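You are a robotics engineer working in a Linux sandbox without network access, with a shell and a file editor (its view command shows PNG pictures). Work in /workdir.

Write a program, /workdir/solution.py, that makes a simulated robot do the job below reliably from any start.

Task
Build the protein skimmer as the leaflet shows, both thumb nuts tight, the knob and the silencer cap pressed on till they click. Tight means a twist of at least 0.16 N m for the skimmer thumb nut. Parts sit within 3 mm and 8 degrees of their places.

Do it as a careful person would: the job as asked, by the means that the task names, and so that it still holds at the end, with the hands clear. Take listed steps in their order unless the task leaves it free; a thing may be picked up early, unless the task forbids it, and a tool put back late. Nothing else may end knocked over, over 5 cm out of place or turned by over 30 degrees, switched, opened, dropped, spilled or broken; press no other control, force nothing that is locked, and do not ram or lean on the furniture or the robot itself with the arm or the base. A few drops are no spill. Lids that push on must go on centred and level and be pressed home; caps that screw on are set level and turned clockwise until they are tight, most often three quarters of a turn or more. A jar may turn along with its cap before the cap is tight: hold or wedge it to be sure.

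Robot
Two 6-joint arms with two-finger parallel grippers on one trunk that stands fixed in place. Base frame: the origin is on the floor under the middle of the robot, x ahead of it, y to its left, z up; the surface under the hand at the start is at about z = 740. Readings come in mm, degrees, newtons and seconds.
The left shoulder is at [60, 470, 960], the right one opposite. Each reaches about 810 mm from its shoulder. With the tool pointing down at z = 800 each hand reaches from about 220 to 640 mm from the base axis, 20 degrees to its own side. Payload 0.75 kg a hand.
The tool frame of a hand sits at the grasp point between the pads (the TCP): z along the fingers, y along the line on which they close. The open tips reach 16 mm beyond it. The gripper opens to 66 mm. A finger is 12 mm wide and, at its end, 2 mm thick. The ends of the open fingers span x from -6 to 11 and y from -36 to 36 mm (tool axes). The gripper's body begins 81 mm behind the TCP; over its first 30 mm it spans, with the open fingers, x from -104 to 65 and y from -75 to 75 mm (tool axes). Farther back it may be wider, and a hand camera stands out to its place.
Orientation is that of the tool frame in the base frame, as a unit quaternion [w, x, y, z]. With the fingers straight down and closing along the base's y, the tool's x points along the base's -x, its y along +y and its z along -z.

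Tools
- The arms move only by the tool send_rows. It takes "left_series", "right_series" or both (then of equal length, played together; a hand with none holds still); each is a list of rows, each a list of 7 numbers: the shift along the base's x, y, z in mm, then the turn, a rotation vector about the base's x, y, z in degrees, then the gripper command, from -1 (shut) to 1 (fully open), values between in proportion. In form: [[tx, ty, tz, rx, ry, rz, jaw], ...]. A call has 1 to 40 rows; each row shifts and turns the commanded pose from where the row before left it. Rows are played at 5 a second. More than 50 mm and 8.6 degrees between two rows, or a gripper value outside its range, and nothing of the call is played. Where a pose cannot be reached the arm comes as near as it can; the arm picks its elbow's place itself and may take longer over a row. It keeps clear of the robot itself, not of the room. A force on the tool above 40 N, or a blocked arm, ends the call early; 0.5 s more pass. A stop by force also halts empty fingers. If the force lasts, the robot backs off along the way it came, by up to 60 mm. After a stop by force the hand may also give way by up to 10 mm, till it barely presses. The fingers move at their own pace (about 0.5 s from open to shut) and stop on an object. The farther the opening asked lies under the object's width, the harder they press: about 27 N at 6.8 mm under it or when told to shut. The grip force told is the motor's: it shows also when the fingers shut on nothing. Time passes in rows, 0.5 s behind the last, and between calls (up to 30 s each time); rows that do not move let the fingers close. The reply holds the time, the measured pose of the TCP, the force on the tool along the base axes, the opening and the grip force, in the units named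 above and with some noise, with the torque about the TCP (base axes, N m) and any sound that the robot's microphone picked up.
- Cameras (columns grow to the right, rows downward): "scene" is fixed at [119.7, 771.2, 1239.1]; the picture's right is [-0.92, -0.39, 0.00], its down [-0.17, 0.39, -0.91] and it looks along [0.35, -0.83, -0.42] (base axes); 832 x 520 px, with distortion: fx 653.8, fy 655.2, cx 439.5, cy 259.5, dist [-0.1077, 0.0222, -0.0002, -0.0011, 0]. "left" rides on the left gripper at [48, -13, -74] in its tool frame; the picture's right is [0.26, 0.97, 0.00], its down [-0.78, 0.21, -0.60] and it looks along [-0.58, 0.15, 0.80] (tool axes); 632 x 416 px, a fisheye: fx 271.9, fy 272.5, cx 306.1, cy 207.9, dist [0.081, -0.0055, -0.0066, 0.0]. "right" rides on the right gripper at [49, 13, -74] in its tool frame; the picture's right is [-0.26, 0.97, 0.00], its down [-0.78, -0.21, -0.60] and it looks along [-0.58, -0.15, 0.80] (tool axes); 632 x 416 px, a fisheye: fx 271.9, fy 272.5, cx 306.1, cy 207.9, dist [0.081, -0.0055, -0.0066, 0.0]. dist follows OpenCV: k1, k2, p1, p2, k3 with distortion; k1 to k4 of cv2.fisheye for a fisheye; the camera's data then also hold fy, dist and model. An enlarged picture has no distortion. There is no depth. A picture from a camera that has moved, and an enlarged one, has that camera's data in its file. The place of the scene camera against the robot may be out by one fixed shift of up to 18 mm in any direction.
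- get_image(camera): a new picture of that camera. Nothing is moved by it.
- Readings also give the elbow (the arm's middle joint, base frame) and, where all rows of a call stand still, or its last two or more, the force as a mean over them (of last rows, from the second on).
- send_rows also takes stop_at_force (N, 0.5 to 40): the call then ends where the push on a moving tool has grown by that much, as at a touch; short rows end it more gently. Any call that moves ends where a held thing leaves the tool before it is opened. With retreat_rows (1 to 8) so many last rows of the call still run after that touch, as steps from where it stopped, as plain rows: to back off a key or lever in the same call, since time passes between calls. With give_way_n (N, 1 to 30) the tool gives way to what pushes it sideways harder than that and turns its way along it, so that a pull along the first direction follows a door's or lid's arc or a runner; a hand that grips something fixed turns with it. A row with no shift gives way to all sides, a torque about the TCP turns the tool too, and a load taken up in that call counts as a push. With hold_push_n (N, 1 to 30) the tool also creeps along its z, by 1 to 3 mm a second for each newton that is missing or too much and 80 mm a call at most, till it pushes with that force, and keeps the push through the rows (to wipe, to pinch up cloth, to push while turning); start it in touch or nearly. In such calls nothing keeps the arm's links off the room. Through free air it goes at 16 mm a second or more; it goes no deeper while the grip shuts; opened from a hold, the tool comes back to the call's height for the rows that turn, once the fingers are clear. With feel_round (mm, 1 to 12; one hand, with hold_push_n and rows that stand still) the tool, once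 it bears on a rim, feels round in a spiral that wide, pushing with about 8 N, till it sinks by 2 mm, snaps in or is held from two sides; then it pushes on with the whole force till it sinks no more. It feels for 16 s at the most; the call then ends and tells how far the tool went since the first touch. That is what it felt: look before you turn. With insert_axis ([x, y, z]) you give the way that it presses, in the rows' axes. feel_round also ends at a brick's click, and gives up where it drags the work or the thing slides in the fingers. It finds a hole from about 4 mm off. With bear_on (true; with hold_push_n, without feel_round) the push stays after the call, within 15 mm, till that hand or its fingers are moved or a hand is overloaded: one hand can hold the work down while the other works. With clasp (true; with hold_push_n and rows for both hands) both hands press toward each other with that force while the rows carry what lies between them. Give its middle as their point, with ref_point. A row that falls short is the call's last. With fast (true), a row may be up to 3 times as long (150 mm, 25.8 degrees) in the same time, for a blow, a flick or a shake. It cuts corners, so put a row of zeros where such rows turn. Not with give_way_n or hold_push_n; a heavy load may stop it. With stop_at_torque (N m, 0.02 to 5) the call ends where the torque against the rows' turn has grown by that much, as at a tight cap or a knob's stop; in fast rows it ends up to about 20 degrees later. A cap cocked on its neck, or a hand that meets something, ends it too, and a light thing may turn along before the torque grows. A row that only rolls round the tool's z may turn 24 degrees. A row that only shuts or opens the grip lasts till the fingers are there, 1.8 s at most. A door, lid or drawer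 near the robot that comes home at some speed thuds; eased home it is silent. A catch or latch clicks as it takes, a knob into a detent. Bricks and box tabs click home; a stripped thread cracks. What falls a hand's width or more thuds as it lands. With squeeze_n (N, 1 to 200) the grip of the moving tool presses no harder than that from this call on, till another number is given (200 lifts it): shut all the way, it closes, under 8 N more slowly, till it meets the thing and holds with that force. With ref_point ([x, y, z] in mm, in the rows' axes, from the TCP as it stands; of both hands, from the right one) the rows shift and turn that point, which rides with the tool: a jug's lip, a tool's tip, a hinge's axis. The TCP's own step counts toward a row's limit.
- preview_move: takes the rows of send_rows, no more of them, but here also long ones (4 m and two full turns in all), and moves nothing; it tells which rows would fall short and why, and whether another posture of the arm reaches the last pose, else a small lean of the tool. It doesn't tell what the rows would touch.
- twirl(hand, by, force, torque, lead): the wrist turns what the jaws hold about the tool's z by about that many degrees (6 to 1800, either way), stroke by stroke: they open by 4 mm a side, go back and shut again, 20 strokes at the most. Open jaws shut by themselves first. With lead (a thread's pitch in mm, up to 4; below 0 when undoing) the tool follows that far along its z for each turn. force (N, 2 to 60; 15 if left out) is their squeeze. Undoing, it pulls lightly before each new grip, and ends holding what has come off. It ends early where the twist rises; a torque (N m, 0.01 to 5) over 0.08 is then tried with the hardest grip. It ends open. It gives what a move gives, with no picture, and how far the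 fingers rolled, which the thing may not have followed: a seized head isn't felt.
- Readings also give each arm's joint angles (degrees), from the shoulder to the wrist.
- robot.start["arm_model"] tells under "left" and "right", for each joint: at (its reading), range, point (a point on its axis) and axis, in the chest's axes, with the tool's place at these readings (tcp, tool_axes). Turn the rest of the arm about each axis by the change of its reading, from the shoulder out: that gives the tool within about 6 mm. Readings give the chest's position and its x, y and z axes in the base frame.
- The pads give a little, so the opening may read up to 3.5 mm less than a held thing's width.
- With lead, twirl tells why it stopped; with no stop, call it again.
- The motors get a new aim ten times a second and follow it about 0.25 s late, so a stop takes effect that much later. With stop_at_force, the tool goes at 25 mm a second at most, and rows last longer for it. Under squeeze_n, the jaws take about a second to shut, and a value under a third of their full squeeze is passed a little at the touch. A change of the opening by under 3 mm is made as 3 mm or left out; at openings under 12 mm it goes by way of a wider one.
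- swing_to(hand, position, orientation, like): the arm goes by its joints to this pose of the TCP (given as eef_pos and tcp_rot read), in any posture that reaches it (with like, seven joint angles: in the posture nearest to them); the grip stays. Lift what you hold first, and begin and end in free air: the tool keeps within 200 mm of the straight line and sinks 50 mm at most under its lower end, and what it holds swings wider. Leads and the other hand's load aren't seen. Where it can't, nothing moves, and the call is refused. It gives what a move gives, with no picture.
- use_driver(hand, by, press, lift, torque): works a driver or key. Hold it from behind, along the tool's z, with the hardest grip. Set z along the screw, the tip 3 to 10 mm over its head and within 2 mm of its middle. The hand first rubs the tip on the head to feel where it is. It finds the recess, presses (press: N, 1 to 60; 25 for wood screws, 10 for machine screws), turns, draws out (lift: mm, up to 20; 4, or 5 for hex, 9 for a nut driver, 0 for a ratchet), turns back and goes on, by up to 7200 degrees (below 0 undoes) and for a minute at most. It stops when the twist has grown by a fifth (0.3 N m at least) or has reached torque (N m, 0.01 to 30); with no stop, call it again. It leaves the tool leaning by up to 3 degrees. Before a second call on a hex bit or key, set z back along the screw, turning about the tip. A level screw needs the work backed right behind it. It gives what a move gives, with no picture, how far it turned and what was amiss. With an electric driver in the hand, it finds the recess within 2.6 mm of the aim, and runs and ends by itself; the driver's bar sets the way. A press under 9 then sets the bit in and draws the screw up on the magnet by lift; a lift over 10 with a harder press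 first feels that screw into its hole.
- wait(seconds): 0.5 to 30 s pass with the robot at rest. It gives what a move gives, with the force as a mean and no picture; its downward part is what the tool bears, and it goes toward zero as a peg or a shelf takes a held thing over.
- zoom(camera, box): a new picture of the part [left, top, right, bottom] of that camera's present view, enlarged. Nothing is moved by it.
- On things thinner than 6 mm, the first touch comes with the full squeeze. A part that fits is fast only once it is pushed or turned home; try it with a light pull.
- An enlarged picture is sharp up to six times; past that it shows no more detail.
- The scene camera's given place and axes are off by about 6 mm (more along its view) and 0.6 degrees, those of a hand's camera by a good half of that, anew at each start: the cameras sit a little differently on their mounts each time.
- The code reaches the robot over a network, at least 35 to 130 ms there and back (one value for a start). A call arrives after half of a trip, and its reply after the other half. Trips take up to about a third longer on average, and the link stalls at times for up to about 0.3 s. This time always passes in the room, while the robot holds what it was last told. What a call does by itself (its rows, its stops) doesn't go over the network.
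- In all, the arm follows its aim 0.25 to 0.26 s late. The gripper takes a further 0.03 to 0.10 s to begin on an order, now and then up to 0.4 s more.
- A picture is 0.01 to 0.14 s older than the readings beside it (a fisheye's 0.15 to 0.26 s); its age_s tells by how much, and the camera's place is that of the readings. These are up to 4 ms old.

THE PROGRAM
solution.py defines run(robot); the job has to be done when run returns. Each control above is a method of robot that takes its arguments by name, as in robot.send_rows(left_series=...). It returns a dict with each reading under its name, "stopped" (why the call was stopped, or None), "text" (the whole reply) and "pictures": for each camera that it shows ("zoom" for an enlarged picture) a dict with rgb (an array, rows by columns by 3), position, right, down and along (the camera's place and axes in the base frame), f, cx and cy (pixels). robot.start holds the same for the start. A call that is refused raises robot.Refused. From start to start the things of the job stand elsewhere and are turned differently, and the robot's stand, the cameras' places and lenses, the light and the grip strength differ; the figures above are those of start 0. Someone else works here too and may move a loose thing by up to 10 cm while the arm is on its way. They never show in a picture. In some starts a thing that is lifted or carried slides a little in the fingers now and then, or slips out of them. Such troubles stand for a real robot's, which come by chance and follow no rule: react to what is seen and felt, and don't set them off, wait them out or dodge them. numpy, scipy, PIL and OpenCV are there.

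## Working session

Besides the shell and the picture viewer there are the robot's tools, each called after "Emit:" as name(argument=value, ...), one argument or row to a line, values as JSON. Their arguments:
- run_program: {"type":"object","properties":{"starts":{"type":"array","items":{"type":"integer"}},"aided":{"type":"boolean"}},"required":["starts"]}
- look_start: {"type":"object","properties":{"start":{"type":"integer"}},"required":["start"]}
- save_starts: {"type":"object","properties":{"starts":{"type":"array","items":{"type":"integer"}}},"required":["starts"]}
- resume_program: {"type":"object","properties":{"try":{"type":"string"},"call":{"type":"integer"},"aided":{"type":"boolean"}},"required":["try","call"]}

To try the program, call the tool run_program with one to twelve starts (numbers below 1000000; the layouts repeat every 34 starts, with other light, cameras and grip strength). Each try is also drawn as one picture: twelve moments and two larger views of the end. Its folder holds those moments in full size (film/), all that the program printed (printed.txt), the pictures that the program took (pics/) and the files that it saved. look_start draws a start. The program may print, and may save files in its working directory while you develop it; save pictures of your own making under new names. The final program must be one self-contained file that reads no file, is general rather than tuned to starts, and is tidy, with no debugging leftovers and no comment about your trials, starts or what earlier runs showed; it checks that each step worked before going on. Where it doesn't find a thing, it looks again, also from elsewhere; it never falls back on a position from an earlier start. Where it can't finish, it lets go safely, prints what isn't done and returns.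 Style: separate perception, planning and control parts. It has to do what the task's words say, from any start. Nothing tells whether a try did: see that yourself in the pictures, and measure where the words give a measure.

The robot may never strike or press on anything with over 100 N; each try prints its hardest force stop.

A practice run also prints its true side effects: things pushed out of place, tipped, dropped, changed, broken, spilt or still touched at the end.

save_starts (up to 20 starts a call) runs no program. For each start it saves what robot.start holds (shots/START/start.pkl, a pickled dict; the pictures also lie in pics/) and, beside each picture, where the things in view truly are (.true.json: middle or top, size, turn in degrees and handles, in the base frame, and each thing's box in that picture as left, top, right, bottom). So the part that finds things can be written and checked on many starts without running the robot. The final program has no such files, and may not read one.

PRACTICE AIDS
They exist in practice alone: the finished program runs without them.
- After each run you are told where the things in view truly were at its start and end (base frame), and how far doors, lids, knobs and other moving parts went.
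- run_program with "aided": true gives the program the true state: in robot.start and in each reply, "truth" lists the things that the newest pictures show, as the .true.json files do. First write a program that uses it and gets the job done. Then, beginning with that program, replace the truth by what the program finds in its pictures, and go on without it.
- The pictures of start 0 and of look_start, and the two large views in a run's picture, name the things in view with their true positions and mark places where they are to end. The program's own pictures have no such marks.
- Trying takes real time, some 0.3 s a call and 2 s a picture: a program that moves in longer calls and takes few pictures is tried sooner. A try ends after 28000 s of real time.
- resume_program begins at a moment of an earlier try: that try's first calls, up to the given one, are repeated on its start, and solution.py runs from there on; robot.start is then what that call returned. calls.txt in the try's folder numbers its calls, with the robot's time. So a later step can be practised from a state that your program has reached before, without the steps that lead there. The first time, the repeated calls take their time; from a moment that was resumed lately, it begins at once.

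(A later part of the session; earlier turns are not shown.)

Emit:
run_program(
  starts=[92,94,95,96,99,136,143,146],
  aided=true,
)

```text
start 92: the program ran to its end; ended at 395 s after 307 calls; force stops 0; side effects: none; picture: runs/047_start92/film.png
truly, at the start (base frame, mm): skimmer base middle [463.0, -44.0, 812.0], turned -92.0 degrees; large seal middle [373.0, 222.0, 759.0], turned -83.0 degrees; skimmer pump middle [585.0, -40.0, 768.0], turned -95.0 degrees; bubble plate middle [607.0, 122.0, 746.0], turned -85.0 degrees; body tube middle [389.0, 388.0, 795.0], turned -92.0 degrees; cone plate middle [545.0, 256.0, 765.0], turned 139.0 degrees; outlet pipe middle [674.0, -107.0, 823.0], turned -88.0 degrees; air pipe middle [676.0, -157.0, 820.0], turned -88.0 degrees; air silencer middle [464.0, -410.0, 758.0], turned 67.0 degrees; silencer foam middle [381.0, -193.0, 756.0], turned -54.0 degrees; neck tube middle [605.0, -155.0, 772.0], turned -106.0 degrees; small seal middle [382.0, 143.0, 759.0], turned -83.0 degrees; collection cup middle [549.0, -397.0, 770.0], turned -63.0 degrees; cup lid middle [523.0, -283.0, 753.0], turned -106.0 degrees; skimmer thumb nut middle [364.0, -101.0, 748.0], turned -127.0 degrees; skimmer thumb nut middle [371.0, -257.0, 748.0], turned 2.0 degrees
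truly, at the end (base frame, mm): skimmer base middle [378.0, -1.0, 812.0], turned -89.0 degrees; large seal middle [368.0, -2.0, 754.0], turned -42.0 degrees; skimmer pump middle [368.0, -1.0, 780.0], turned 32.0 degrees; bubble plate middle [368.0, -1.0, 798.0], turned -82.0 degrees; body tube middle [389.0, 388.0, 795.0], turned -92.0 degrees; cone plate middle [545.0, 256.0, 765.0], turned 139.0 degrees; outlet pipe middle [674.0, -107.0, 823.0], turned -88.0 degrees; air pipe middle [676.0, -157.0, 820.0], turned -88.0 degrees; air silencer middle [464.0, -410.0, 758.0], turned 67.0 degrees; silencer foam middle [381.0, -193.0, 756.0], turned -54.0 degrees; neck tube middle [605.0, -155.0, 772.0], turned -106.0 degrees; small seal middle [382.0, 143.0, 759.0], turned -83.0 degrees; collection cup middle [549.0, -397.0, 770.0], turned -63.0 degrees; cup lid middle [523.0, -283.0, 753.0], turned -106.0 degrees; skimmer thumb nut middle [526.0, 417.0, 748.0], turned -117.0 degrees; skimmer thumb nut middle [371.0, -257.0, 748.0], turned 2.0 degrees
forced; looking again
forced; looking again
forced; looking again

start 94: the program ran to its end; ended at 412 s after 337 calls; force stops 0; side effects: none; picture: runs/047_start94/film.png
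truly, at the start (base frame, mm): skimmer base middle [557.0, -25.0, 812.0], turned 81.0 degrees; large seal middle [361.0, 221.0, 759.0], turned -91.0 degrees; skimmer pump middle [467.0, 128.0, 768.0], turned -22.0 degrees; bubble plate middle [451.0, 242.0, 746.0], turned -27.0 degrees; body tube middle [479.0, 421.0, 795.0], turned -108.0 degrees; cone plate middle [616.0, 204.0, 765.0], turned -103.0 degrees; outlet pipe middle [660.0, -169.0, 823.0], turned -89.0 degrees; air pipe middle [661.0, -219.0, 820.0], turned -89.0 degrees; air silencer middle [417.0, -374.0, 758.0], turned 172.0 degrees; silencer foam middle [364.0, -176.0, 756.0], turned 179.0 degrees; neck tube middle [429.0, -428.0, 772.0], turned 107.0 degrees; small seal middle [360.0, 141.0, 759.0], turned -91.0 degrees; collection cup middle [509.0, -324.0, 770.0], turned -81.0 degrees; cup lid middle [450.0, -200.0, 753.0], turned -43.0 degrees; skimmer thumb nut middle [571.0, -228.0, 748.0], turned 162.0 degrees; skimmer thumb nut middle [374.0, -121.0, 748.0], turned 7.0 degrees
truly, at the end (base frame, mm): skimmer base middle [367.0, 1.0, 812.0], turned 91.0 degrees; large seal middle [376.0, 2.0, 754.0], turned -51.0 degrees; skimmer pump middle [377.0, 2.0, 780.0], turned -50.0 degrees; bubble plate middle [376.0, 3.0, 798.0], turned -66.0 degrees; body tube middle [479.0, 421.0, 795.0], turned -108.0 degrees; cone plate middle [616.0, 204.0, 765.0], turned -103.0 degrees; outlet pipe middle [660.0, -169.0, 823.0], turned -89.0 degrees; air pipe middle [661.0, -219.0, 820.0], turned -89.0 degrees; air silencer middle [417.0, -374.0, 758.0], turned 172.0 degrees; silencer foam middle [364.0, -176.0, 756.0], turned 179.0 degrees; neck tube middle [429.0, -428.0, 772.0], turned 107.0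 degrees; small seal middle [360.0, 141.0, 759.0], turned -91.0 degrees; collection cup middle [509.0, -324.0, 770.0], turned -81.0 degrees; cup lid middle [450.0, -200.0, 753.0], turned -43.0 degrees; skimmer thumb nut middle [571.0, -228.0, 748.0], turned 162.0 degrees; skimmer thumb nut middle [569.0, 382.0, 748.0], turned 154.0 degrees
forced; looking again
forced; looking again
forced; looking again

start 95: the program ran to its end; ended at 487 s after 363 calls; force stops 0; side effects: none; picture: runs/047_start95/film.png
truly, at the start (base frame, mm): skimmer base middle [488.0, -125.0, 812.0], turned -83.0 degrees; large seal middle [397.0, 146.0, 759.0], turned -107.0 degrees; skimmer pump middle [360.0, -208.0, 768.0], turned -65.0 degrees; bubble plate middle [655.0, -222.0, 746.0], turned -68.0 degrees; body tube middle [549.0, 299.0, 795.0], turned -166.0 degrees; cone plate middle [611.0, 127.0, 765.0], turned 34.0 degrees; outlet pipe middle [658.0, -333.0, 823.0], turned -101.0 degrees; air pipe middle [649.0, -382.0, 820.0], turned -101.0 degrees; air silencer middle [374.0, -286.0, 758.0], turned 117.0 degrees; silencer foam middle [504.0, 1.0, 756.0], turned -161.0 degrees; neck tube middle [560.0, -522.0, 772.0], turned -171.0 degrees; small seal middle [375.0, 69.0, 759.0], turned -107.0 degrees; collection cup middle [364.0, -410.0, 770.0], turned 114.0 degrees; cup lid middle [455.0, -284.0, 753.0], turned -87.0 degrees; skimmer thumb nut middle [352.0, -30.0, 748.0], turned 34.0 degrees; skimmer thumb nut middle [530.0, -268.0, 748.0], turned -36.0 degrees
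truly, at the end (base frame, mm): skimmer base middle [372.0, -92.0, 812.0], turned -89.0 degrees; large seal middle [362.0, -93.0, 755.0], turned 141.0 degrees; skimmer pump middle [362.0, -92.0, 780.0], turned -33.0 degrees; bubble plate middle [362.0, -92.0, 798.0], turned -23.0 degrees; body tube middle [549.0, 299.0, 795.0], turned -166.0 degrees; cone plate middle [611.0, 127.0, 765.0], turned 34.0 degrees; outlet pipe middle [658.0, -333.0, 823.0], turned -101.0 degrees; air pipe middle [649.0, -382.0, 820.0], turned -101.0 degrees; air silencer middle [374.0, -286.0, 758.0], turned 117.0 degrees; silencer foam middle [504.0, 1.0, 756.0], turned -161.0 degrees; neck tube middle [560.0, -522.0, 772.0], turned -171.0 degrees; small seal middle [375.0, 69.0, 759.0], turned -107.0 degrees; collection cup middle [364.0, -410.0, 770.0], turned 114.0 degrees; cup lid middle [455.0, -284.0, 753.0], turned -87.0 degrees; skimmer thumb nut middle [527.0, -451.0, 748.0], turned 3.0 degrees; skimmer thumb nut middle [530.0, -268.0, 748.0], turned -36.0 degrees
the first nut is not where it was; looking again
forced; looking again
forced; looking again
forced; looking again

start 96: the program ran to its end; ended at 388 s after 288 calls; force stops 0; side effects: none; picture: runs/047_start96/film.png
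truly, at the start (base frame, mm): skimmer base middle [460.0, 20.0, 812.0], turned -90.0 degrees; large seal middle [316.0, 265.0, 759.0], turned -85.0 degrees; skimmer pump middle [639.0, 19.0, 768.0], turned -178.0 degrees; bubble plate middle [359.0, 379.0, 746.0], turned 114.0 degrees; body tube middle [534.0, 396.0, 795.0], turned 98.0 degrees; cone plate middle [468.0, 240.0, 765.0], turned 112.0 degrees; outlet pipe middle [587.0, -170.0, 823.0], turned -100.0 degrees; air pipe middle [579.0, -219.0, 820.0], turned -100.0 degrees; air silencer middle [569.0, 45.0, 758.0], turned -153.0 degrees; silencer foam middle [373.0, -117.0, 756.0], turned 145.0 degrees; neck tube middle [322.0, -270.0, 772.0], turned 124.0 degrees; small seal middle [323.0, 185.0, 759.0], turned -85.0 degrees; collection cup middle [402.0, -351.0, 770.0], turned -89.0 degrees; cup lid middle [299.0, -159.0, 753.0], turned -91.0 degrees; skimmer thumb nut middle [343.0, 89.0, 748.0], turned 157.0 degrees; skimmer thumb nut middle [493.0, -201.0, 748.0], turned 24.0 degrees
truly, at the end (base frame, mm): skimmer base middle [333.0, 21.0, 812.0], turned -91.0 degrees; large seal middle [322.0, 22.0, 755.0], turned -52.0 degrees; skimmer pump middle [323.0, 20.0, 780.0], turned -133.0 degrees; bubble plate middle [322.0, 20.0, 798.0], turned 75.0 degrees; body tube middle [534.0, 396.0, 795.0], turned 98.0 degrees; cone plate middle [468.0, 240.0, 765.0], turned 112.0 degrees; outlet pipe middle [587.0, -170.0, 823.0], turned -100.0 degrees; air pipe middle [579.0, -219.0, 820.0], turned -100.0 degrees; air silencer middle [569.0, 45.0, 758.0], turned -153.0 degrees; silencer foam middle [373.0, -117.0, 756.0], turned 145.0 degrees; neck tube middle [322.0, -270.0, 772.0], turned 124.0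 degrees; small seal middle [323.0, 185.0, 759.0], turned -85.0 degrees; collection cup middle [402.0, -351.0, 770.0], turned -89.0 degrees; cup lid middle [299.0, -159.0, 753.0], turned -91.0 degrees; skimmer thumb nut middle [487.0, 478.0, 748.0], turned -177.0 degrees; skimmer thumb nut middle [493.0, -201.0, 748.0], turned 24.0 degrees

start 99: the program ran to its end; ended at 647 s after 498 calls; force stops 0; side effects: none; picture: runs/047_start99/film.png
truly, at the start (base frame, mm): skimmer base middle [489.0, -36.0, 812.0], turned -103.0 degrees; large seal middle [481.0, 237.0, 759.0], turned -96.0 degrees; skimmer pump middle [672.0, 64.0, 768.0], turned -1.0 degrees; bubble plate middle [353.0, -93.0, 746.0], turned 121.0 degrees; body tube middle [597.0, 409.0, 795.0], turned -141.0 degrees; cone plate middle [617.0, 206.0, 765.0], turned 92.0 degrees; outlet pipe middle [667.0, -181.0, 823.0], turned -97.0 degrees; air pipe middle [661.0, -230.0, 820.0], turned -97.0 degrees; air silencer middle [571.0, -235.0, 758.0], turned 174.0 degrees; silencer foam middle [421.0, -192.0, 756.0], turned -147.0 degrees; neck tube middle [722.0, -361.0, 772.0], turned 82.0 degrees; small seal middle [473.0, 158.0, 759.0], turned -96.0 degrees; collection cup middle [479.0, -338.0, 770.0], turned -88.0 degrees; cup lid middle [393.0, -325.0, 753.0], turned 2.0 degrees; skimmer thumb nut middle [349.0, -2.0, 748.0], turned -7.0 degrees; skimmer thumb nut middle [636.0, -46.0, 748.0], turned -140.0 degrees
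truly, at the end (base frame, mm): skimmer base middle [380.0, 5.0, 812.0], turned -90.0 degrees; large seal middle [370.0, 5.0, 755.0], turned -132.0 degrees; skimmer pump middle [370.0, 5.0, 780.0], turned 89.0 degrees; bubble plate middle [370.0, 5.0, 798.0], turned 144.0 degrees; body tube middle [597.0, 409.0, 795.0], turned -141.0 degrees; cone plate middle [617.0, 206.0, 765.0], turned 92.0 degrees; outlet pipe middle [667.0, -181.0, 823.0], turned -97.0 degrees; air pipe middle [661.0, -230.0, 820.0], turned -97.0 degrees; air silencer middle [571.0, -235.0, 758.0], turned 174.0 degrees; silencer foam middle [421.0, -192.0, 756.0], turned -147.0 degrees; neck tube middle [722.0, -361.0, 772.0], turned 82.0 degrees; small seal middle [472.0, 158.0, 759.0], turned -96.0 degrees; collection cup middle [479.0, -338.0, 770.0], turned -88.0 degrees; cup lid middle [393.0, -325.0, 753.0], turned 2.0 degrees; skimmer thumb nut middle [366.0, 202.0, 748.0], turned 13.0 degrees; skimmer thumb nut middle [636.0, -46.0, 748.0], turned -140.0 degrees
the right arm finds no free way; looking again
forced; looking again
forced; looking again
forced; looking again

start 136: the program ran to its end; ended at 566 s after 380 calls; force stops 0; side effects: none; picture: runs/047_start136/film.png
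truly, at the start (base frame, mm): skimmer base middle [492.0, -105.0, 812.0], turned -7.0 degrees; large seal middle [345.0, 172.0, 759.0], turned -68.0 degrees; skimmer pump middle [518.0, 64.0, 768.0], turned -173.0 degrees; bubble plate middle [331.0, -136.0, 746.0], turned -123.0 degrees; body tube middle [400.0, 340.0, 795.0], turned 173.0 degrees; cone plate middle [554.0, 265.0, 765.0], turned -27.0 degrees; outlet pipe middle [648.0, -250.0, 823.0], turned -93.0 degrees; air pipe middle [646.0, -300.0, 820.0], turned -93.0 degrees; air silencer middle [535.0, -296.0, 758.0], turned -121.0 degrees; silencer foam middle [534.0, -372.0, 756.0], turned -167.0 degrees; neck tube middle [427.0, -430.0, 772.0], turned -23.0 degrees; small seal middle [376.0, 98.0, 759.0], turned -68.0 degrees; collection cup middle [356.0, -437.0, 770.0], turned 93.0 degrees; cup lid middle [434.0, -343.0, 753.0], turned 103.0 degrees; skimmer thumb nut middle [451.0, 13.0, 748.0], turned -155.0 degrees; skimmer thumb nut middle [295.0, -250.0, 748.0], turned -5.0 degrees
truly, at the end (base frame, mm): skimmer base middle [321.0, -55.0, 812.0], turned -91.0 degrees; large seal middle [311.0, -56.0, 755.0], turned -114.0 degrees; skimmer pump middle [311.0, -54.0, 780.0], turned 163.0 degrees; bubble plate middle [310.0, -55.0, 798.0], turned -115.0 degrees; body tube middle [400.0, 340.0, 795.0], turned 173.0 degrees; cone plate middle [606.0, 200.0, 765.0], turned -26.0 degrees; outlet pipe middle [648.0, -250.0, 823.0], turned -93.0 degrees; air pipe middle [646.0, -300.0, 820.0], turned -93.0 degrees; air silencer middle [535.0, -296.0, 758.0], turned -121.0 degrees; silencer foam middle [534.0, -372.0, 756.0], turned -167.0 degrees; neck tube middle [427.0, -430.0, 772.0],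 turned -23.0 degrees; small seal middle [376.0, 98.0, 759.0], turned -68.0 degrees; collection cup middle [356.0, -437.0, 770.0], turned 93.0 degrees; cup lid middle [434.0, -343.0, 753.0], turned 103.0 degrees; skimmer thumb nut middle [451.0, 13.0, 748.0], turned -155.0 degrees; skimmer thumb nut middle [295.0, -250.0, 748.0], turned -5.0 degrees
the large seal is not between the fingers; looking again
forced; looking again
forced; looking again
forced; looking again
stopped in row 4 (left hand): the held thing left the tool; the commanded pose is now the measured one; looking again

start 143: the program ran to its end; ended at 412 s after 321 calls; force stops 0; side effects: none; picture: runs/047_start143/film.png
truly, at the start (base frame, mm): skimmer base middle [451.0, 8.0, 812.0], turned -97.0 degrees; large seal middle [325.0, 286.0, 759.0], turned -88.0 degrees; skimmer pump middle [410.0, 181.0, 768.0], turned 5.0 degrees; bubble plate middle [331.0, 86.0, 746.0], turned 104.0 degrees; body tube middle [443.0, 426.0, 795.0], turned 170.0 degrees; cone plate middle [549.0, 246.0, 765.0], turned 117.0 degrees; outlet pipe middle [594.0, -172.0, 823.0], turned -97.0 degrees; air pipe middle [588.0, -222.0, 820.0], turned -97.0 degrees; air silencer middle [656.0, -123.0, 758.0], turned -104.0 degrees; silencer foam middle [314.0, -184.0, 756.0], turned -159.0 degrees; neck tube middle [572.0, -53.0, 772.0], turned 89.0 degrees; small seal middle [327.0, 207.0, 759.0], turned -88.0 degrees; collection cup middle [526.0, -409.0, 770.0], turned 95.0 degrees; cup lid middle [585.0, 44.0, 753.0], turned -107.0 degrees; skimmer thumb nut middle [347.0, -23.0, 748.0], turned -11.0 degrees; skimmer thumb nut middle [453.0, -287.0, 748.0], turned -24.0 degrees
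truly, at the end (base frame, mm): skimmer base middle [341.0, -1.0, 812.0], turned -91.0 degrees; large seal middle [331.0, 0.0, 754.0], turned -160.0 degrees; skimmer pump middle [331.0, -1.0, 780.0], turned -26.0 degrees; bubble plate middle [331.0, -1.0, 798.0], turned 99.0 degrees; body tube middle [443.0, 426.0, 795.0], turned 170.0 degrees; cone plate middle [549.0, 246.0, 765.0], turned 117.0 degrees; outlet pipe middle [594.0, -172.0, 823.0], turned -97.0 degrees; air pipe middle [588.0, -222.0, 820.0], turned -97.0 degrees; air silencer middle [656.0, -123.0, 758.0], turned -104.0 degrees; silencer foam middle [314.0, -184.0, 756.0], turned -159.0 degrees; neck tube middle [572.0, -53.0, 772.0], turned 89.0 degrees; small seal middle [327.0, 207.0, 759.0], turned -88.0 degrees; collection cup middle [526.0, -409.0, 770.0], turned 95.0 degrees; cup lid middle [585.0, 44.0, 753.0], turned -107.0 degrees; skimmer thumb nut middle [532.0, 400.0, 748.0], turned 79.0 degrees; skimmer thumb nut middle [453.0, -287.0, 748.0], turned -24.0 degrees
forced; looking again
forced; looking again
forced; looking again

start 146: the program ran to its end; ended at 495 s after 380 calls; force stops 0; side effects: none; picture: runs/047_start146/film.png
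truly, at the start (base frame, mm): skimmer base middle [484.0, -45.0, 812.0], turned -86.0 degrees; large seal middle [312.0, 216.0, 759.0], turned -81.0 degrees; skimmer pump middle [369.0, -95.0, 768.0], turned -62.0 degrees; bubble plate middle [467.0, 128.0, 746.0], turned -158.0 degrees; body tube middle [531.0, 301.0, 795.0], turned 147.0 degrees; cone plate middle [577.0, 160.0, 765.0], turned -87.0 degrees; outlet pipe middle [580.0, -247.0, 823.0], turned -90.0 degrees; air pipe middle [580.0, -297.0, 820.0], turned -90.0 degrees; air silencer middle [542.0, -184.0, 758.0], turned 29.0 degrees; silencer foam middle [296.0, -255.0, 756.0], turned -43.0 degrees; neck tube middle [409.0, -337.0, 772.0], turned 120.0 degrees; small seal middle [325.0, 137.0, 759.0], turned -81.0 degrees; collection cup middle [734.0, -395.0, 770.0], turned 99.0 degrees; cup lid middle [376.0, -482.0, 753.0], turned 147.0 degrees; skimmer thumb nut middle [638.0, -45.0, 748.0], turned 82.0 degrees; skimmer thumb nut middle [355.0, -197.0, 748.0], turned 144.0 degrees
truly, at the end (base frame, mm): skimmer base middle [334.0, -14.0, 812.0], turned -88.0 degrees; large seal middle [324.0, -14.0, 755.0], turned -44.0 degrees; skimmer pump middle [324.0, -14.0, 780.0], turned -31.0 degrees; bubble plate middle [324.0, -13.0, 798.0], turned -176.0 degrees; body tube middle [531.0, 301.0, 795.0], turned 147.0 degrees; cone plate middle [577.0, 160.0, 765.0], turned -87.0 degrees; outlet pipe middle [580.0, -247.0, 823.0], turned -90.0 degrees; air pipe middle [580.0, -297.0, 820.0], turned -90.0 degrees; air silencer middle [542.0, -184.0, 758.0], turned 29.0 degrees; silencer foam middle [296.0, -255.0, 756.0], turned -43.0 degrees; neck tube middle [409.0, -337.0, 772.0], turned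 120.0 degrees; small seal middle [325.0, 137.0, 759.0], turned -81.0 degrees; collection cup middle [734.0, -395.0, 770.0], turned 99.0 degrees; cup lid middle [376.0, -482.0, 753.0], turned 147.0 degrees; skimmer thumb nut middle [520.0, 487.0, 748.0], turned 73.0 degrees; skimmer thumb nut middle [355.0, -197.0, 748.0], turned 144.0 degrees
forced; looking again
forced; looking again
forced; looking again
```

```bash
cd /workdir && ls tools exp | head -80 && wc -l src/*.py && ls runs | tail -15
```

```text
exp:
bad.py
bad2.py
common.py
e1.py
e10.py
e11.py
e12.py
e13.py
e14.py
e2.py
e3.py
e4.py
e5.py
e6.py
e7.py
e8.py
e9.py
full.py
lid.py
part.py
r.py
r2.py
r3.py
src_043
src_047
survey.py

tools:
bundle.py
calib.pkl
drift.py
drift2.py
drift3.py
dry.py
ed.py
f.sh
final.sh
g1.py
g2.py
g3.py
g4.py
l.sh
layouts.py
lib.py
mk.sh
mont.py
mv.py
plot.py
prof.py
pushes.py
rp.py
rs.sh
sag.py
sum.py
sv.py
tr.py
tt.py
zs.py
   175 src/a_geom.py
   164 src/b_shape.py
   159 src/c_parts.py
   274 src/d_edges.py
   134 src/e_world.py
   198 src/f_eyes.py
   139 src/f_find.py
   182 src/g_arm.py
   396 src/h_plan.py
   443 src/j_work.py
   386 src/k_job.py
  2650 total
046_start57
046_start59
046_start60
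046_start62
046_start63
046_start64
046_start65
047_start136
047_start143
047_start146
047_start92
047_start94
047_start95
047_start96
047_start99
```

```bash
cd /workdir && cat tools/final.sh tools/mk.sh tools/l.sh && cat exp/full.py && diff -r src exp/src_047 && echo same
```

```text
cd /workdir; cat src/*.py | grep -v '#D$' > solution.py
cd /workdir; cat src/*.py exp/common.py "$@" > solution.py
# usage: l.sh RUN [from [to]] : log without fit lines (F=1 with)
cd /workdir; r=$(ls -d runs/$1* | head -1); awk -v a=${2:-0} -v b=${3:-99999} '$1>=a && $1<=b || !/^[0-9]+ [0-9]+\|/' $r/dbg.txt | { [ -n "$F" ] && cat || grep -v '   fit '; } | grep -v 'hardest at [0-9]* N$' | grep -v '^ *[~^]*$' | tr -s ' ' | cut -c1-${W:-150}
def main(r):
    import builtins
    def say(*a,**k):
        builtins.print(*a,**k)
        if 'file' not in k and str(a[0]).startswith(('Giving','Not done','The skimmer is')): log('GAVE UP' if str(a[0])[0]!='T' else 'ALL DONE',*a)
    globals()['print']=say
    real_run(r)
same
```

```bash
cd /workdir && cat src/k_job.py
```

```text
# ======================================================================
# Control: looking round
# ======================================================================

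FINDING_ORDER = ("base", "seal board", "pipe stand", "cone plate", "cup lid", "bubble plate", "collection cup", "pump",
                 "knob", "silencer cap", "first nut", "second nut", "silencer", "foam", "large seal", "small seal",
                 "body tube", "neck tube")
SURVEYS = ([(360, 450), (600, 450), (480, 360), (600, 270), (600, 90), (480, 180), (360, 90), (360, 270)],
           [(330, 360), (480, 520), (680, 380), (480, 270), (640, 180), (480, 40), (330, 0), (330, 180)])
TOLERANCES = np.array([3, 3, 8])
VANTAGES = ((390, 0, 0), (330, 0.7, -1), (330, -0.6, 1), (360, 0.35, 0.8), (360, -0.3, -0.8))


class Scout:
    """Takes the hands' cameras to where they find things."""

    def __init__(self, world, hands):
        self.world, self.hands, self.estimate = world, hands, world.estimate

    def overlook(self, arm, point, vantage):
        """Brings a camera over a point, if that can be done."""
        distance, around, roll = vantage
        q = overlook(arm, point, distance, around * arm.sign, roll * arm.sign)
        if q is None:
            return False
        if not self.world.held_by(arm):
            arm.opening = Arm.OPEN
        try:
            self.hands.travel(arm, arm.pose_at(q))
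        except Trouble:
            return False
        return True

    def cameras_over(self, point, most=3):
        """One after the other, cameras that have just been brought over a point."""
        arms = sorted(self.world.arms, key=lambda arm: norm(point - arm.origin))
        visits = (self.world.eyes[arm] for arm in arms for vantage in VANTAGES if self.overlook(arm, point, vantage))
        return itertools.islice(visits, most)

    def cameras_beside(self, point, radius):
        """One after the other, the two cameras, each just brought to where it sees a point from the side."""
        for arm in self.world.arms:
            self.hands.go_home(arm)
            yield from self.hands.watch(arm, point, radius)[1:]

    def view(self, camera, point, half):
        return View(camera, self.world.picture(camera, point + lattice((-half, half), (-half, half), [0])))

    def calibrate(self):
        """Finds the base, and learns the errors of both arms by looking at it from several sides."""
        base, middle = self.world.things["base"], np.array([480, 0, TABLE_Z])
        for arm in self.world.arms:
            arm.anchor()
        for arm in self.world.arms:
            self.hands.go_home(arm)
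            self.find_fingers(arm)
        if not any(self.find_base(camera, self.view(camera, middle, 200)) for camera in self.cameras_over(middle, 8)):
            raise Trouble("the base is not found")
        for arm in self.world.arms:
            sightings = (vantage for vantage in VANTAGES if self.overlook(arm, base.T[:3, 3] + 50 * EZ, vantage)
                         and self.world.look(self.world.eyes[arm], base, least=0.4))
            if len(list(itertools.islice(sightings, 4))) < 2:
                raise Trouble(f"the {arm.side} camera does not make out the base")
            self.hands.go_home(arm)
            log('offsets', arm.joints.offsets / DEG)  #D

    def find_fingers(self, arm):
        """Learns how a camera sits on its hand; the wrist rolls till the fingers show against a plain ground."""
        fits = []
        for roll in (0, 0.5, -0.5, -1):
            if not fits or self.hands.go(arm, home_posture(arm) + [0, 0, 0, 0, 0, roll * arm.sign]):
                fits.append(self.world.fit_fingers(arm))
            if fits[-1].quality > 0.91:
                break
        self.world.accept(self.world.eyes[arm], max(fits, key=lambda fit: fit.quality), arm.tool)

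    def find_base(self, camera, view):
        """Locates the base with a camera whose errors are not known yet."""
        base, fits = self.world.things["base"], []
        for _, T in Chart(self.world, [view]).guesses(base):
            self.estimate.put(base.frame, None, T, base.standing_spread(15))
            fits.append((self.world.fit(camera, view.picture, base.solids, base.frame), T))
        fit, T = max(fits, key=lambda entry: entry[0].quality, default=(None, None))
        if fit and fit.quality > 0.42:
            self.estimate.put(base.frame, None, T, base.standing_spread(60))
            self.world.accept(camera, fit, base.frame)
            base.located = True
        return base.located

    def missing(self):
        return [thing.name for thing in self.world.things.values() if not thing.located]

    def find_missing(self, views):
        """Locates what some views show of the missing things; gives whether none is missing now."""
        for name in FINDING_ORDER:
            if not self.world.things[name].located:
                Chart(self.world, views).find(self.world.things[name])
        return not self.missing()

    def survey(self):
        """Looks over the whole table, if need be twice, till nothing is missing."""
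        views = []
        for points, vantage in zip(SURVEYS, VANTAGES[::3]):
            for arm in self.world.arms:
                for point in np.array([(x, y * arm.sign, TABLE_Z) for x, y in points]):
                    if self.overlook(arm, point, vantage):
                        views.append(self.view(self.world.eyes[arm], point, 165))
            self.world.table = Chart(self.world, views).table()
            if self.find_missing(views):
                return
        raise Trouble(f"not found: {', '.join(self.missing())}")

    def sees(self, thing):
        """Whether a thing shows about where it is thought to be."""
        self.world.jostle(thing, 20)
        return any(self.world.look(camera, thing, least=0.36 if thing.glassy else 0.45)
                   for camera in self.cameras_over(thing.T[:3, 3], 2))

    def check_skimmer(self, doubted):
        """Locates the base anew with all that is on it, but not by a part that is in doubt; it may have been moved."""
        base = self.world.things["base"]
        mark = self.world.marks(doubted, base)[0]
        self.estimate.loosen(base.frame, spreads(35, 0, 0, 10))
        around = base.T[:3, 3] + lattice((-170, 170), (-170, 170), [40])
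        if not any(self.world.look(camera, mark, around=around, least=0.4) for camera in self.cameras_over(mark.T[:3, 3], 5)):
            self.search(base)
        self.world.jostle(base, 5)

    def inspect(self):
        """Measures what shows of the built skimmer anew from two sides; gives the steps whose parts are out of place."""
        base, parts = self.world.things["base"], [self.world.things[step.part] for step in LEAFLET]
        shown = [part for step, part in zip(LEAFLET, parts) if step.finish != "slip on"]
        for part in shown:
            self.estimate.loosen(part.frame, spreads(0.5, 0.5, min(2, 60 / part.height), 0))
        for camera in self.cameras_beside(base.T[:3, 3] + 170 * EZ, 60):
            self.world.look(camera, base, *shown[:3], least=0.4)
            self.world.look(camera, *shown[3:], around=base.T[:3, 3] + lattice((-70, 70), (-70, 70), (125, 265)), least=0.4)
        log('INSPECT', *['%s %.1f/%.1f/%.0f' % (s.part, *misfit(p, self.world.things[s.host].T @ pose(s.seat))) for s, p in zip(LEAFLET, parts)])  #D
        return [step for step, part in zip(LEAFLET, parts)
                if np.any(misfit(part, self.world.things[step.host].T @ pose(step.seat)) > TOLERANCES)]

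    def finds_at_seat(self, step):
        """Looks for a part all along the way into its seat; a seal may also hang askew on the rim."""
        part, host = self.world.things[step.part], self.world.things[step.host]
        reach, views = part.radius + 25, []
        around = apply(host.T, step.seat + lattice((-reach, reach), (-reach, reach), (-15, step.gates[0] + part.height)))
        for camera in self.cameras_beside(apply(host.T, step.seat + step.gates[0] * EZ), part.radius):
            self.world.look(camera, *self.world.marks(part, host))
            views.append(View(camera, self.world.picture(camera, around)))
        seat, chart = host.T @ pose(step.seat), Chart(self.world, views)
        guesses = [raised(seat, up) for up in np.linspace(0, step.gates[0], int(step.gates[0] / 9) + 2)]
        if step.finish == "slip on":
            guesses += [seat @ pose((step.gates[0] - 4) * EZ, rot_z(spin) @ rot_y(tilt * DEG))
                        for tilt, spins in ((22, SPINS[::12]), (46, SPINS[::6])) for spin in spins]
        spread = spreads(2, 3, min(60 / part.height, 8), 0)
        quality, T = max((chart.test(part.solids, T, spread) for T in guesses), key=lambda tested: tested[0])
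        log('  at seat', part.name, '%.2f' % quality, np.array(misfit(SimpleNamespace(T=T, round=True), seat)))  #D
        if quality > (0.38 if part.glassy else 0.48):
            self.estimate.put(part.frame, host.frame, inv(host.T) @ T, spread / 2)
            part.located = True
            return True
        return False

    def search(self, thing):
        """Looks for a thing round where it last was, and then everywhere."""
        self.world.lose(thing)
        point, views = thing.T[:3, 3], []
        for camera in self.cameras_over(point):
            views.append(self.view(camera, point, 165))
            if self.find_missing(views):
                return
        self.survey()


# ======================================================================
# The job
# ======================================================================

class Job:
    ATTEMPTS = 12

    def __init__(self, world):
        self.world, self.things = world, world.things
        self.planner = Planner(world)
        self.hands = Hands(world, self.planner)
        self.scout = Scout(world, self.hands)
        self.left = list(LEAFLET)

    def run(self):
        self.scout.calibrate()
        self.scout.survey()
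        checkpoint(self.world, 'surveyed')  #D
        self.make_room()
        self.build(LEAFLET)
        self.left = self.scout.inspect()

    def build(self, steps):
        self.planner.reserved = [(self.things["base"], self.things["base"].T)]
        for step in steps:
            checkpoint(self.world, '%d %s' % (LEAFLET.index(step), step.part))  #D
            if step.part == "first nut":
                self.pair_nuts(self.things["base"].T)
            self.insist(self.things[step.part], lambda: self.advance(step), step)
            self.left.remove(step)
        checkpoint(self.world, 'end')  #D

    def insist(self, thing, advance, step=None):
        """Repeats the next thing to do for a part till it is done, and sets right what goes wrong on the way."""
        upset = False
        for _ in range(self.ATTEMPTS):
            try:
                if upset:
                    self.recover(thing, step)
                    upset = False
                if advance():
                    return
            except Trouble as trouble:
                print(f"{trouble}; looking again")
                log('TROUBLE', trouble)  #D
                upset = True
        raise Trouble(f"the {thing.name} could not be put in its place")

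    def recover(self, thing, step):
        """Gets the hands clear, and finds out where the skimmer and a part are now."""
        arm = self.world.holder(thing)
        if arm and not grips(arm, thing):
            self.world.lose(thing)
            arm = None
        for each in self.world.arms:
            self.hands.back_off(each)
        if arm:
            self.world.slipped(arm, thing, 4)
        if thing is not self.things["base"]:
            self.scout.check_skimmer(thing)
        if not arm:
            at_seat = step and norm((thing.T[:3, 3] - apply(self.things[step.host].T, step.seat))[:2]) < 50
            if not (self.scout.finds_at_seat(step) if at_seat else thing.located and self.scout.sees(thing)):
                self.scout.search(thing)

    def take(self, thing, carry):
        if carry.arm is None:
            hindrance = self.planner.hindrance(thing)
            if hindrance:
                self.set_aside(hindrance, away_from=thing)
            raise Trouble(f"no hand could get at the {thing.name}")
        self.hands.pick(thing, carry)

    def shift(self, thing, plan):
        """Carries a part to another place on the table."""
        if not self.world.holder(thing):
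            self.take(thing, plan())
        self.hands.set_down(thing)
        return True

    def set_aside(self, thing, away_from=None):
        self.insist(thing, lambda: self.shift(thing, lambda: self.planner.aside(thing, away_from)))

    def make_room(self):
        """Brings the base to where both hands work well, after clearing loose parts from there."""
        base, place = self.things["base"], self.planner.work_place()
        if place is None:
            raise Trouble("there is no place for the base within reach")
        log('place', place[:2, 3], '%.0f' % (yaw_of(place) / DEG), 'from', base.T[:2, 3], '%.0f' % (yaw_of(base.T) / DEG))  #D
        self.planner.reserved = [(base, place)]
        for thing in self.planner.in_the_way(place):
            if thing.kind != "thumb nut":
                self.set_aside(thing)
        for nut, stud in self.pair_nuts(place):
            arm = self.planner.nearest_arm(stud)
            if arm is not self.planner.nearest_arm(nut.T[:3, 3]) or nut in self.planner.in_the_way(place):
                self.hand_over(nut, arm)
        for thing in self.planner.in_the_way(place):
            self.set_aside(thing)
        if norm(twist_between(base.T, place) / spreads(8, 8, 5, 5)) > 1:
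            self.insist(base, lambda: self.shift(base, lambda: self.planner.carry(base, base.T, place)))

    def pair_nuts(self, place):
        """Gives each stud of the base at a place the nut that lies on its side."""
        first, second, studs = self.things["first nut"], self.things["second nut"], apply(place, STUDS)
        if (studs[0] - studs[1])[1] * (first.T - second.T)[1, 3] < 0:
            first.name, second.name = second.name, first.name
            self.things.update({nut.name: nut for nut in (first, second)})
        return zip((self.things["first nut"], self.things["second nut"]), studs)

    def hand_over(self, nut, arm):
        """Passes a nut to an arm's side as far as that can be done; on the way it may rest where the base is to stand."""
        def hop():
            if not self.world.holder(nut):
                carry = self.planner.route(nut, place)[0]
                if carry.arm is None:
                    return True
                self.hands.pick(nut, carry)
            self.hands.set_down(nut)
            return norm((nut.T - place)[:2, 3]) < 15

        place, reserved = self.planner.handy_place(nut, arm), self.planner.reserved
        if place is not None:
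            self.planner.reserved = []
            self.insist(nut, hop)
            self.planner.reserved = reserved

    def advance(self, step):
        """Does what a part needs next; gives True once it is seen to sit fast in its place."""
        part, host = self.things[step.part], self.things[step.host]
        _, height, tilt = misfit(part, host.T @ pose(step.seat))
        if part.frame.parent is not host.frame:
            self.bring(step)
        elif self.astray(step):
            self.set_right(step)
        elif step.finish == "screw":
            if part.secured:
                return True
            self.hands.screw(step)
        elif not part.secured or height > np.clip(0.8 + 0.25 * part.pushes, 1.4, 2.7) or tilt > 6:
            self.hands.push(step)
        else:
            return True
        return False

    def astray(self, step):
        """Whether a part that was let go at its seat lies neither squarely over it nor in it."""
        part, seat = self.things[step.part], self.things[step.host].T @ pose(step.seat)
        level, _, tilt = misfit(part, seat)
        return not ((level < 2.2 and tilt < 7) or lodged(part, seat, step))

    def set_right(self, step):
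        """Mends a part that lies astray. Lifted, it could take its host along: so that comes last, after a second look."""
        level, height, _ = misfit(self.things[step.part], self.things[step.host].T @ pose(step.seat))
        caught = step.finish == "slip on" and level < 6 and height < step.gates[0] - 0.5
        if not (caught and self.hands.straighten(step)):
            self.scout.finds_at_seat(step)
            if self.astray(step):
                self.bring(step)

    def bring(self, step):
        """Takes a part from where it is to its seat, passing it on over the table where one grasp will not do."""
        part, host = self.things[step.part], self.things[step.host]
        low = step.gates[0] - 2 if step.finish == "slip on" else 0
        goal, rise = raised(pose(step.seat), low), step.gates[0] + HOVER - low
        if self.world.holder(part):
            self.reconsider(part, host.T @ goal, rise)
        while not self.world.holder(part):
            carry, arrives = self.planner.route(part, host.T @ goal, rise, [0] if step.finish == "screw" else LEANS)
            self.take(part, carry)
            if not arrives:
                self.set_aside(part)
        self.hands.fit(step)

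    def reconsider(self, part, goal, rise):
        """Plans anew for a part that is still held after a failure; a grasp that no longer suits, or keeps failing, is given up."""
        goal = self.planner.as_held(part, goal, rise)
        part.retries += 1
        log('reconsider', part.name, goal is not None, part.retries)  #D
        if part.steady and (goal is None or part.retries % 3 == 0):
            self.put_away(self.world.holder(part))
        elif goal is not None:
            part.goal = goal

    def put_away(self, arm):
        """Stands whatever a hand still holds on the table."""
        for thing in self.world.held_by(arm):
            place = self.planner.unload(thing)
            if place is None:
                raise Trouble(f"there is no free place for the {thing.name}")
            thing.goal = place
            self.hands.set_down(thing, by_feel=True)

    def park(self):
        """Leaves both hands empty and clear of the work, as far as that can be done."""
        for action, arm in itertools.product((self.hands.back_off, self.put_away, self.hands.go_home), self.world.arms):
            try:
                action(arm)
            except (Trouble, arm.robot.Refused) as trouble:
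                print(trouble)


def run(robot):
    job = Job(World(robot))
    try:
        job.run()
    except (Trouble, robot.Refused) as trouble:
        print(f"Giving up: {trouble}")
    job.park()
    print(f"Not done: {', '.join(step.part for step in job.left)}" if job.left else "The skimmer is built.")
```

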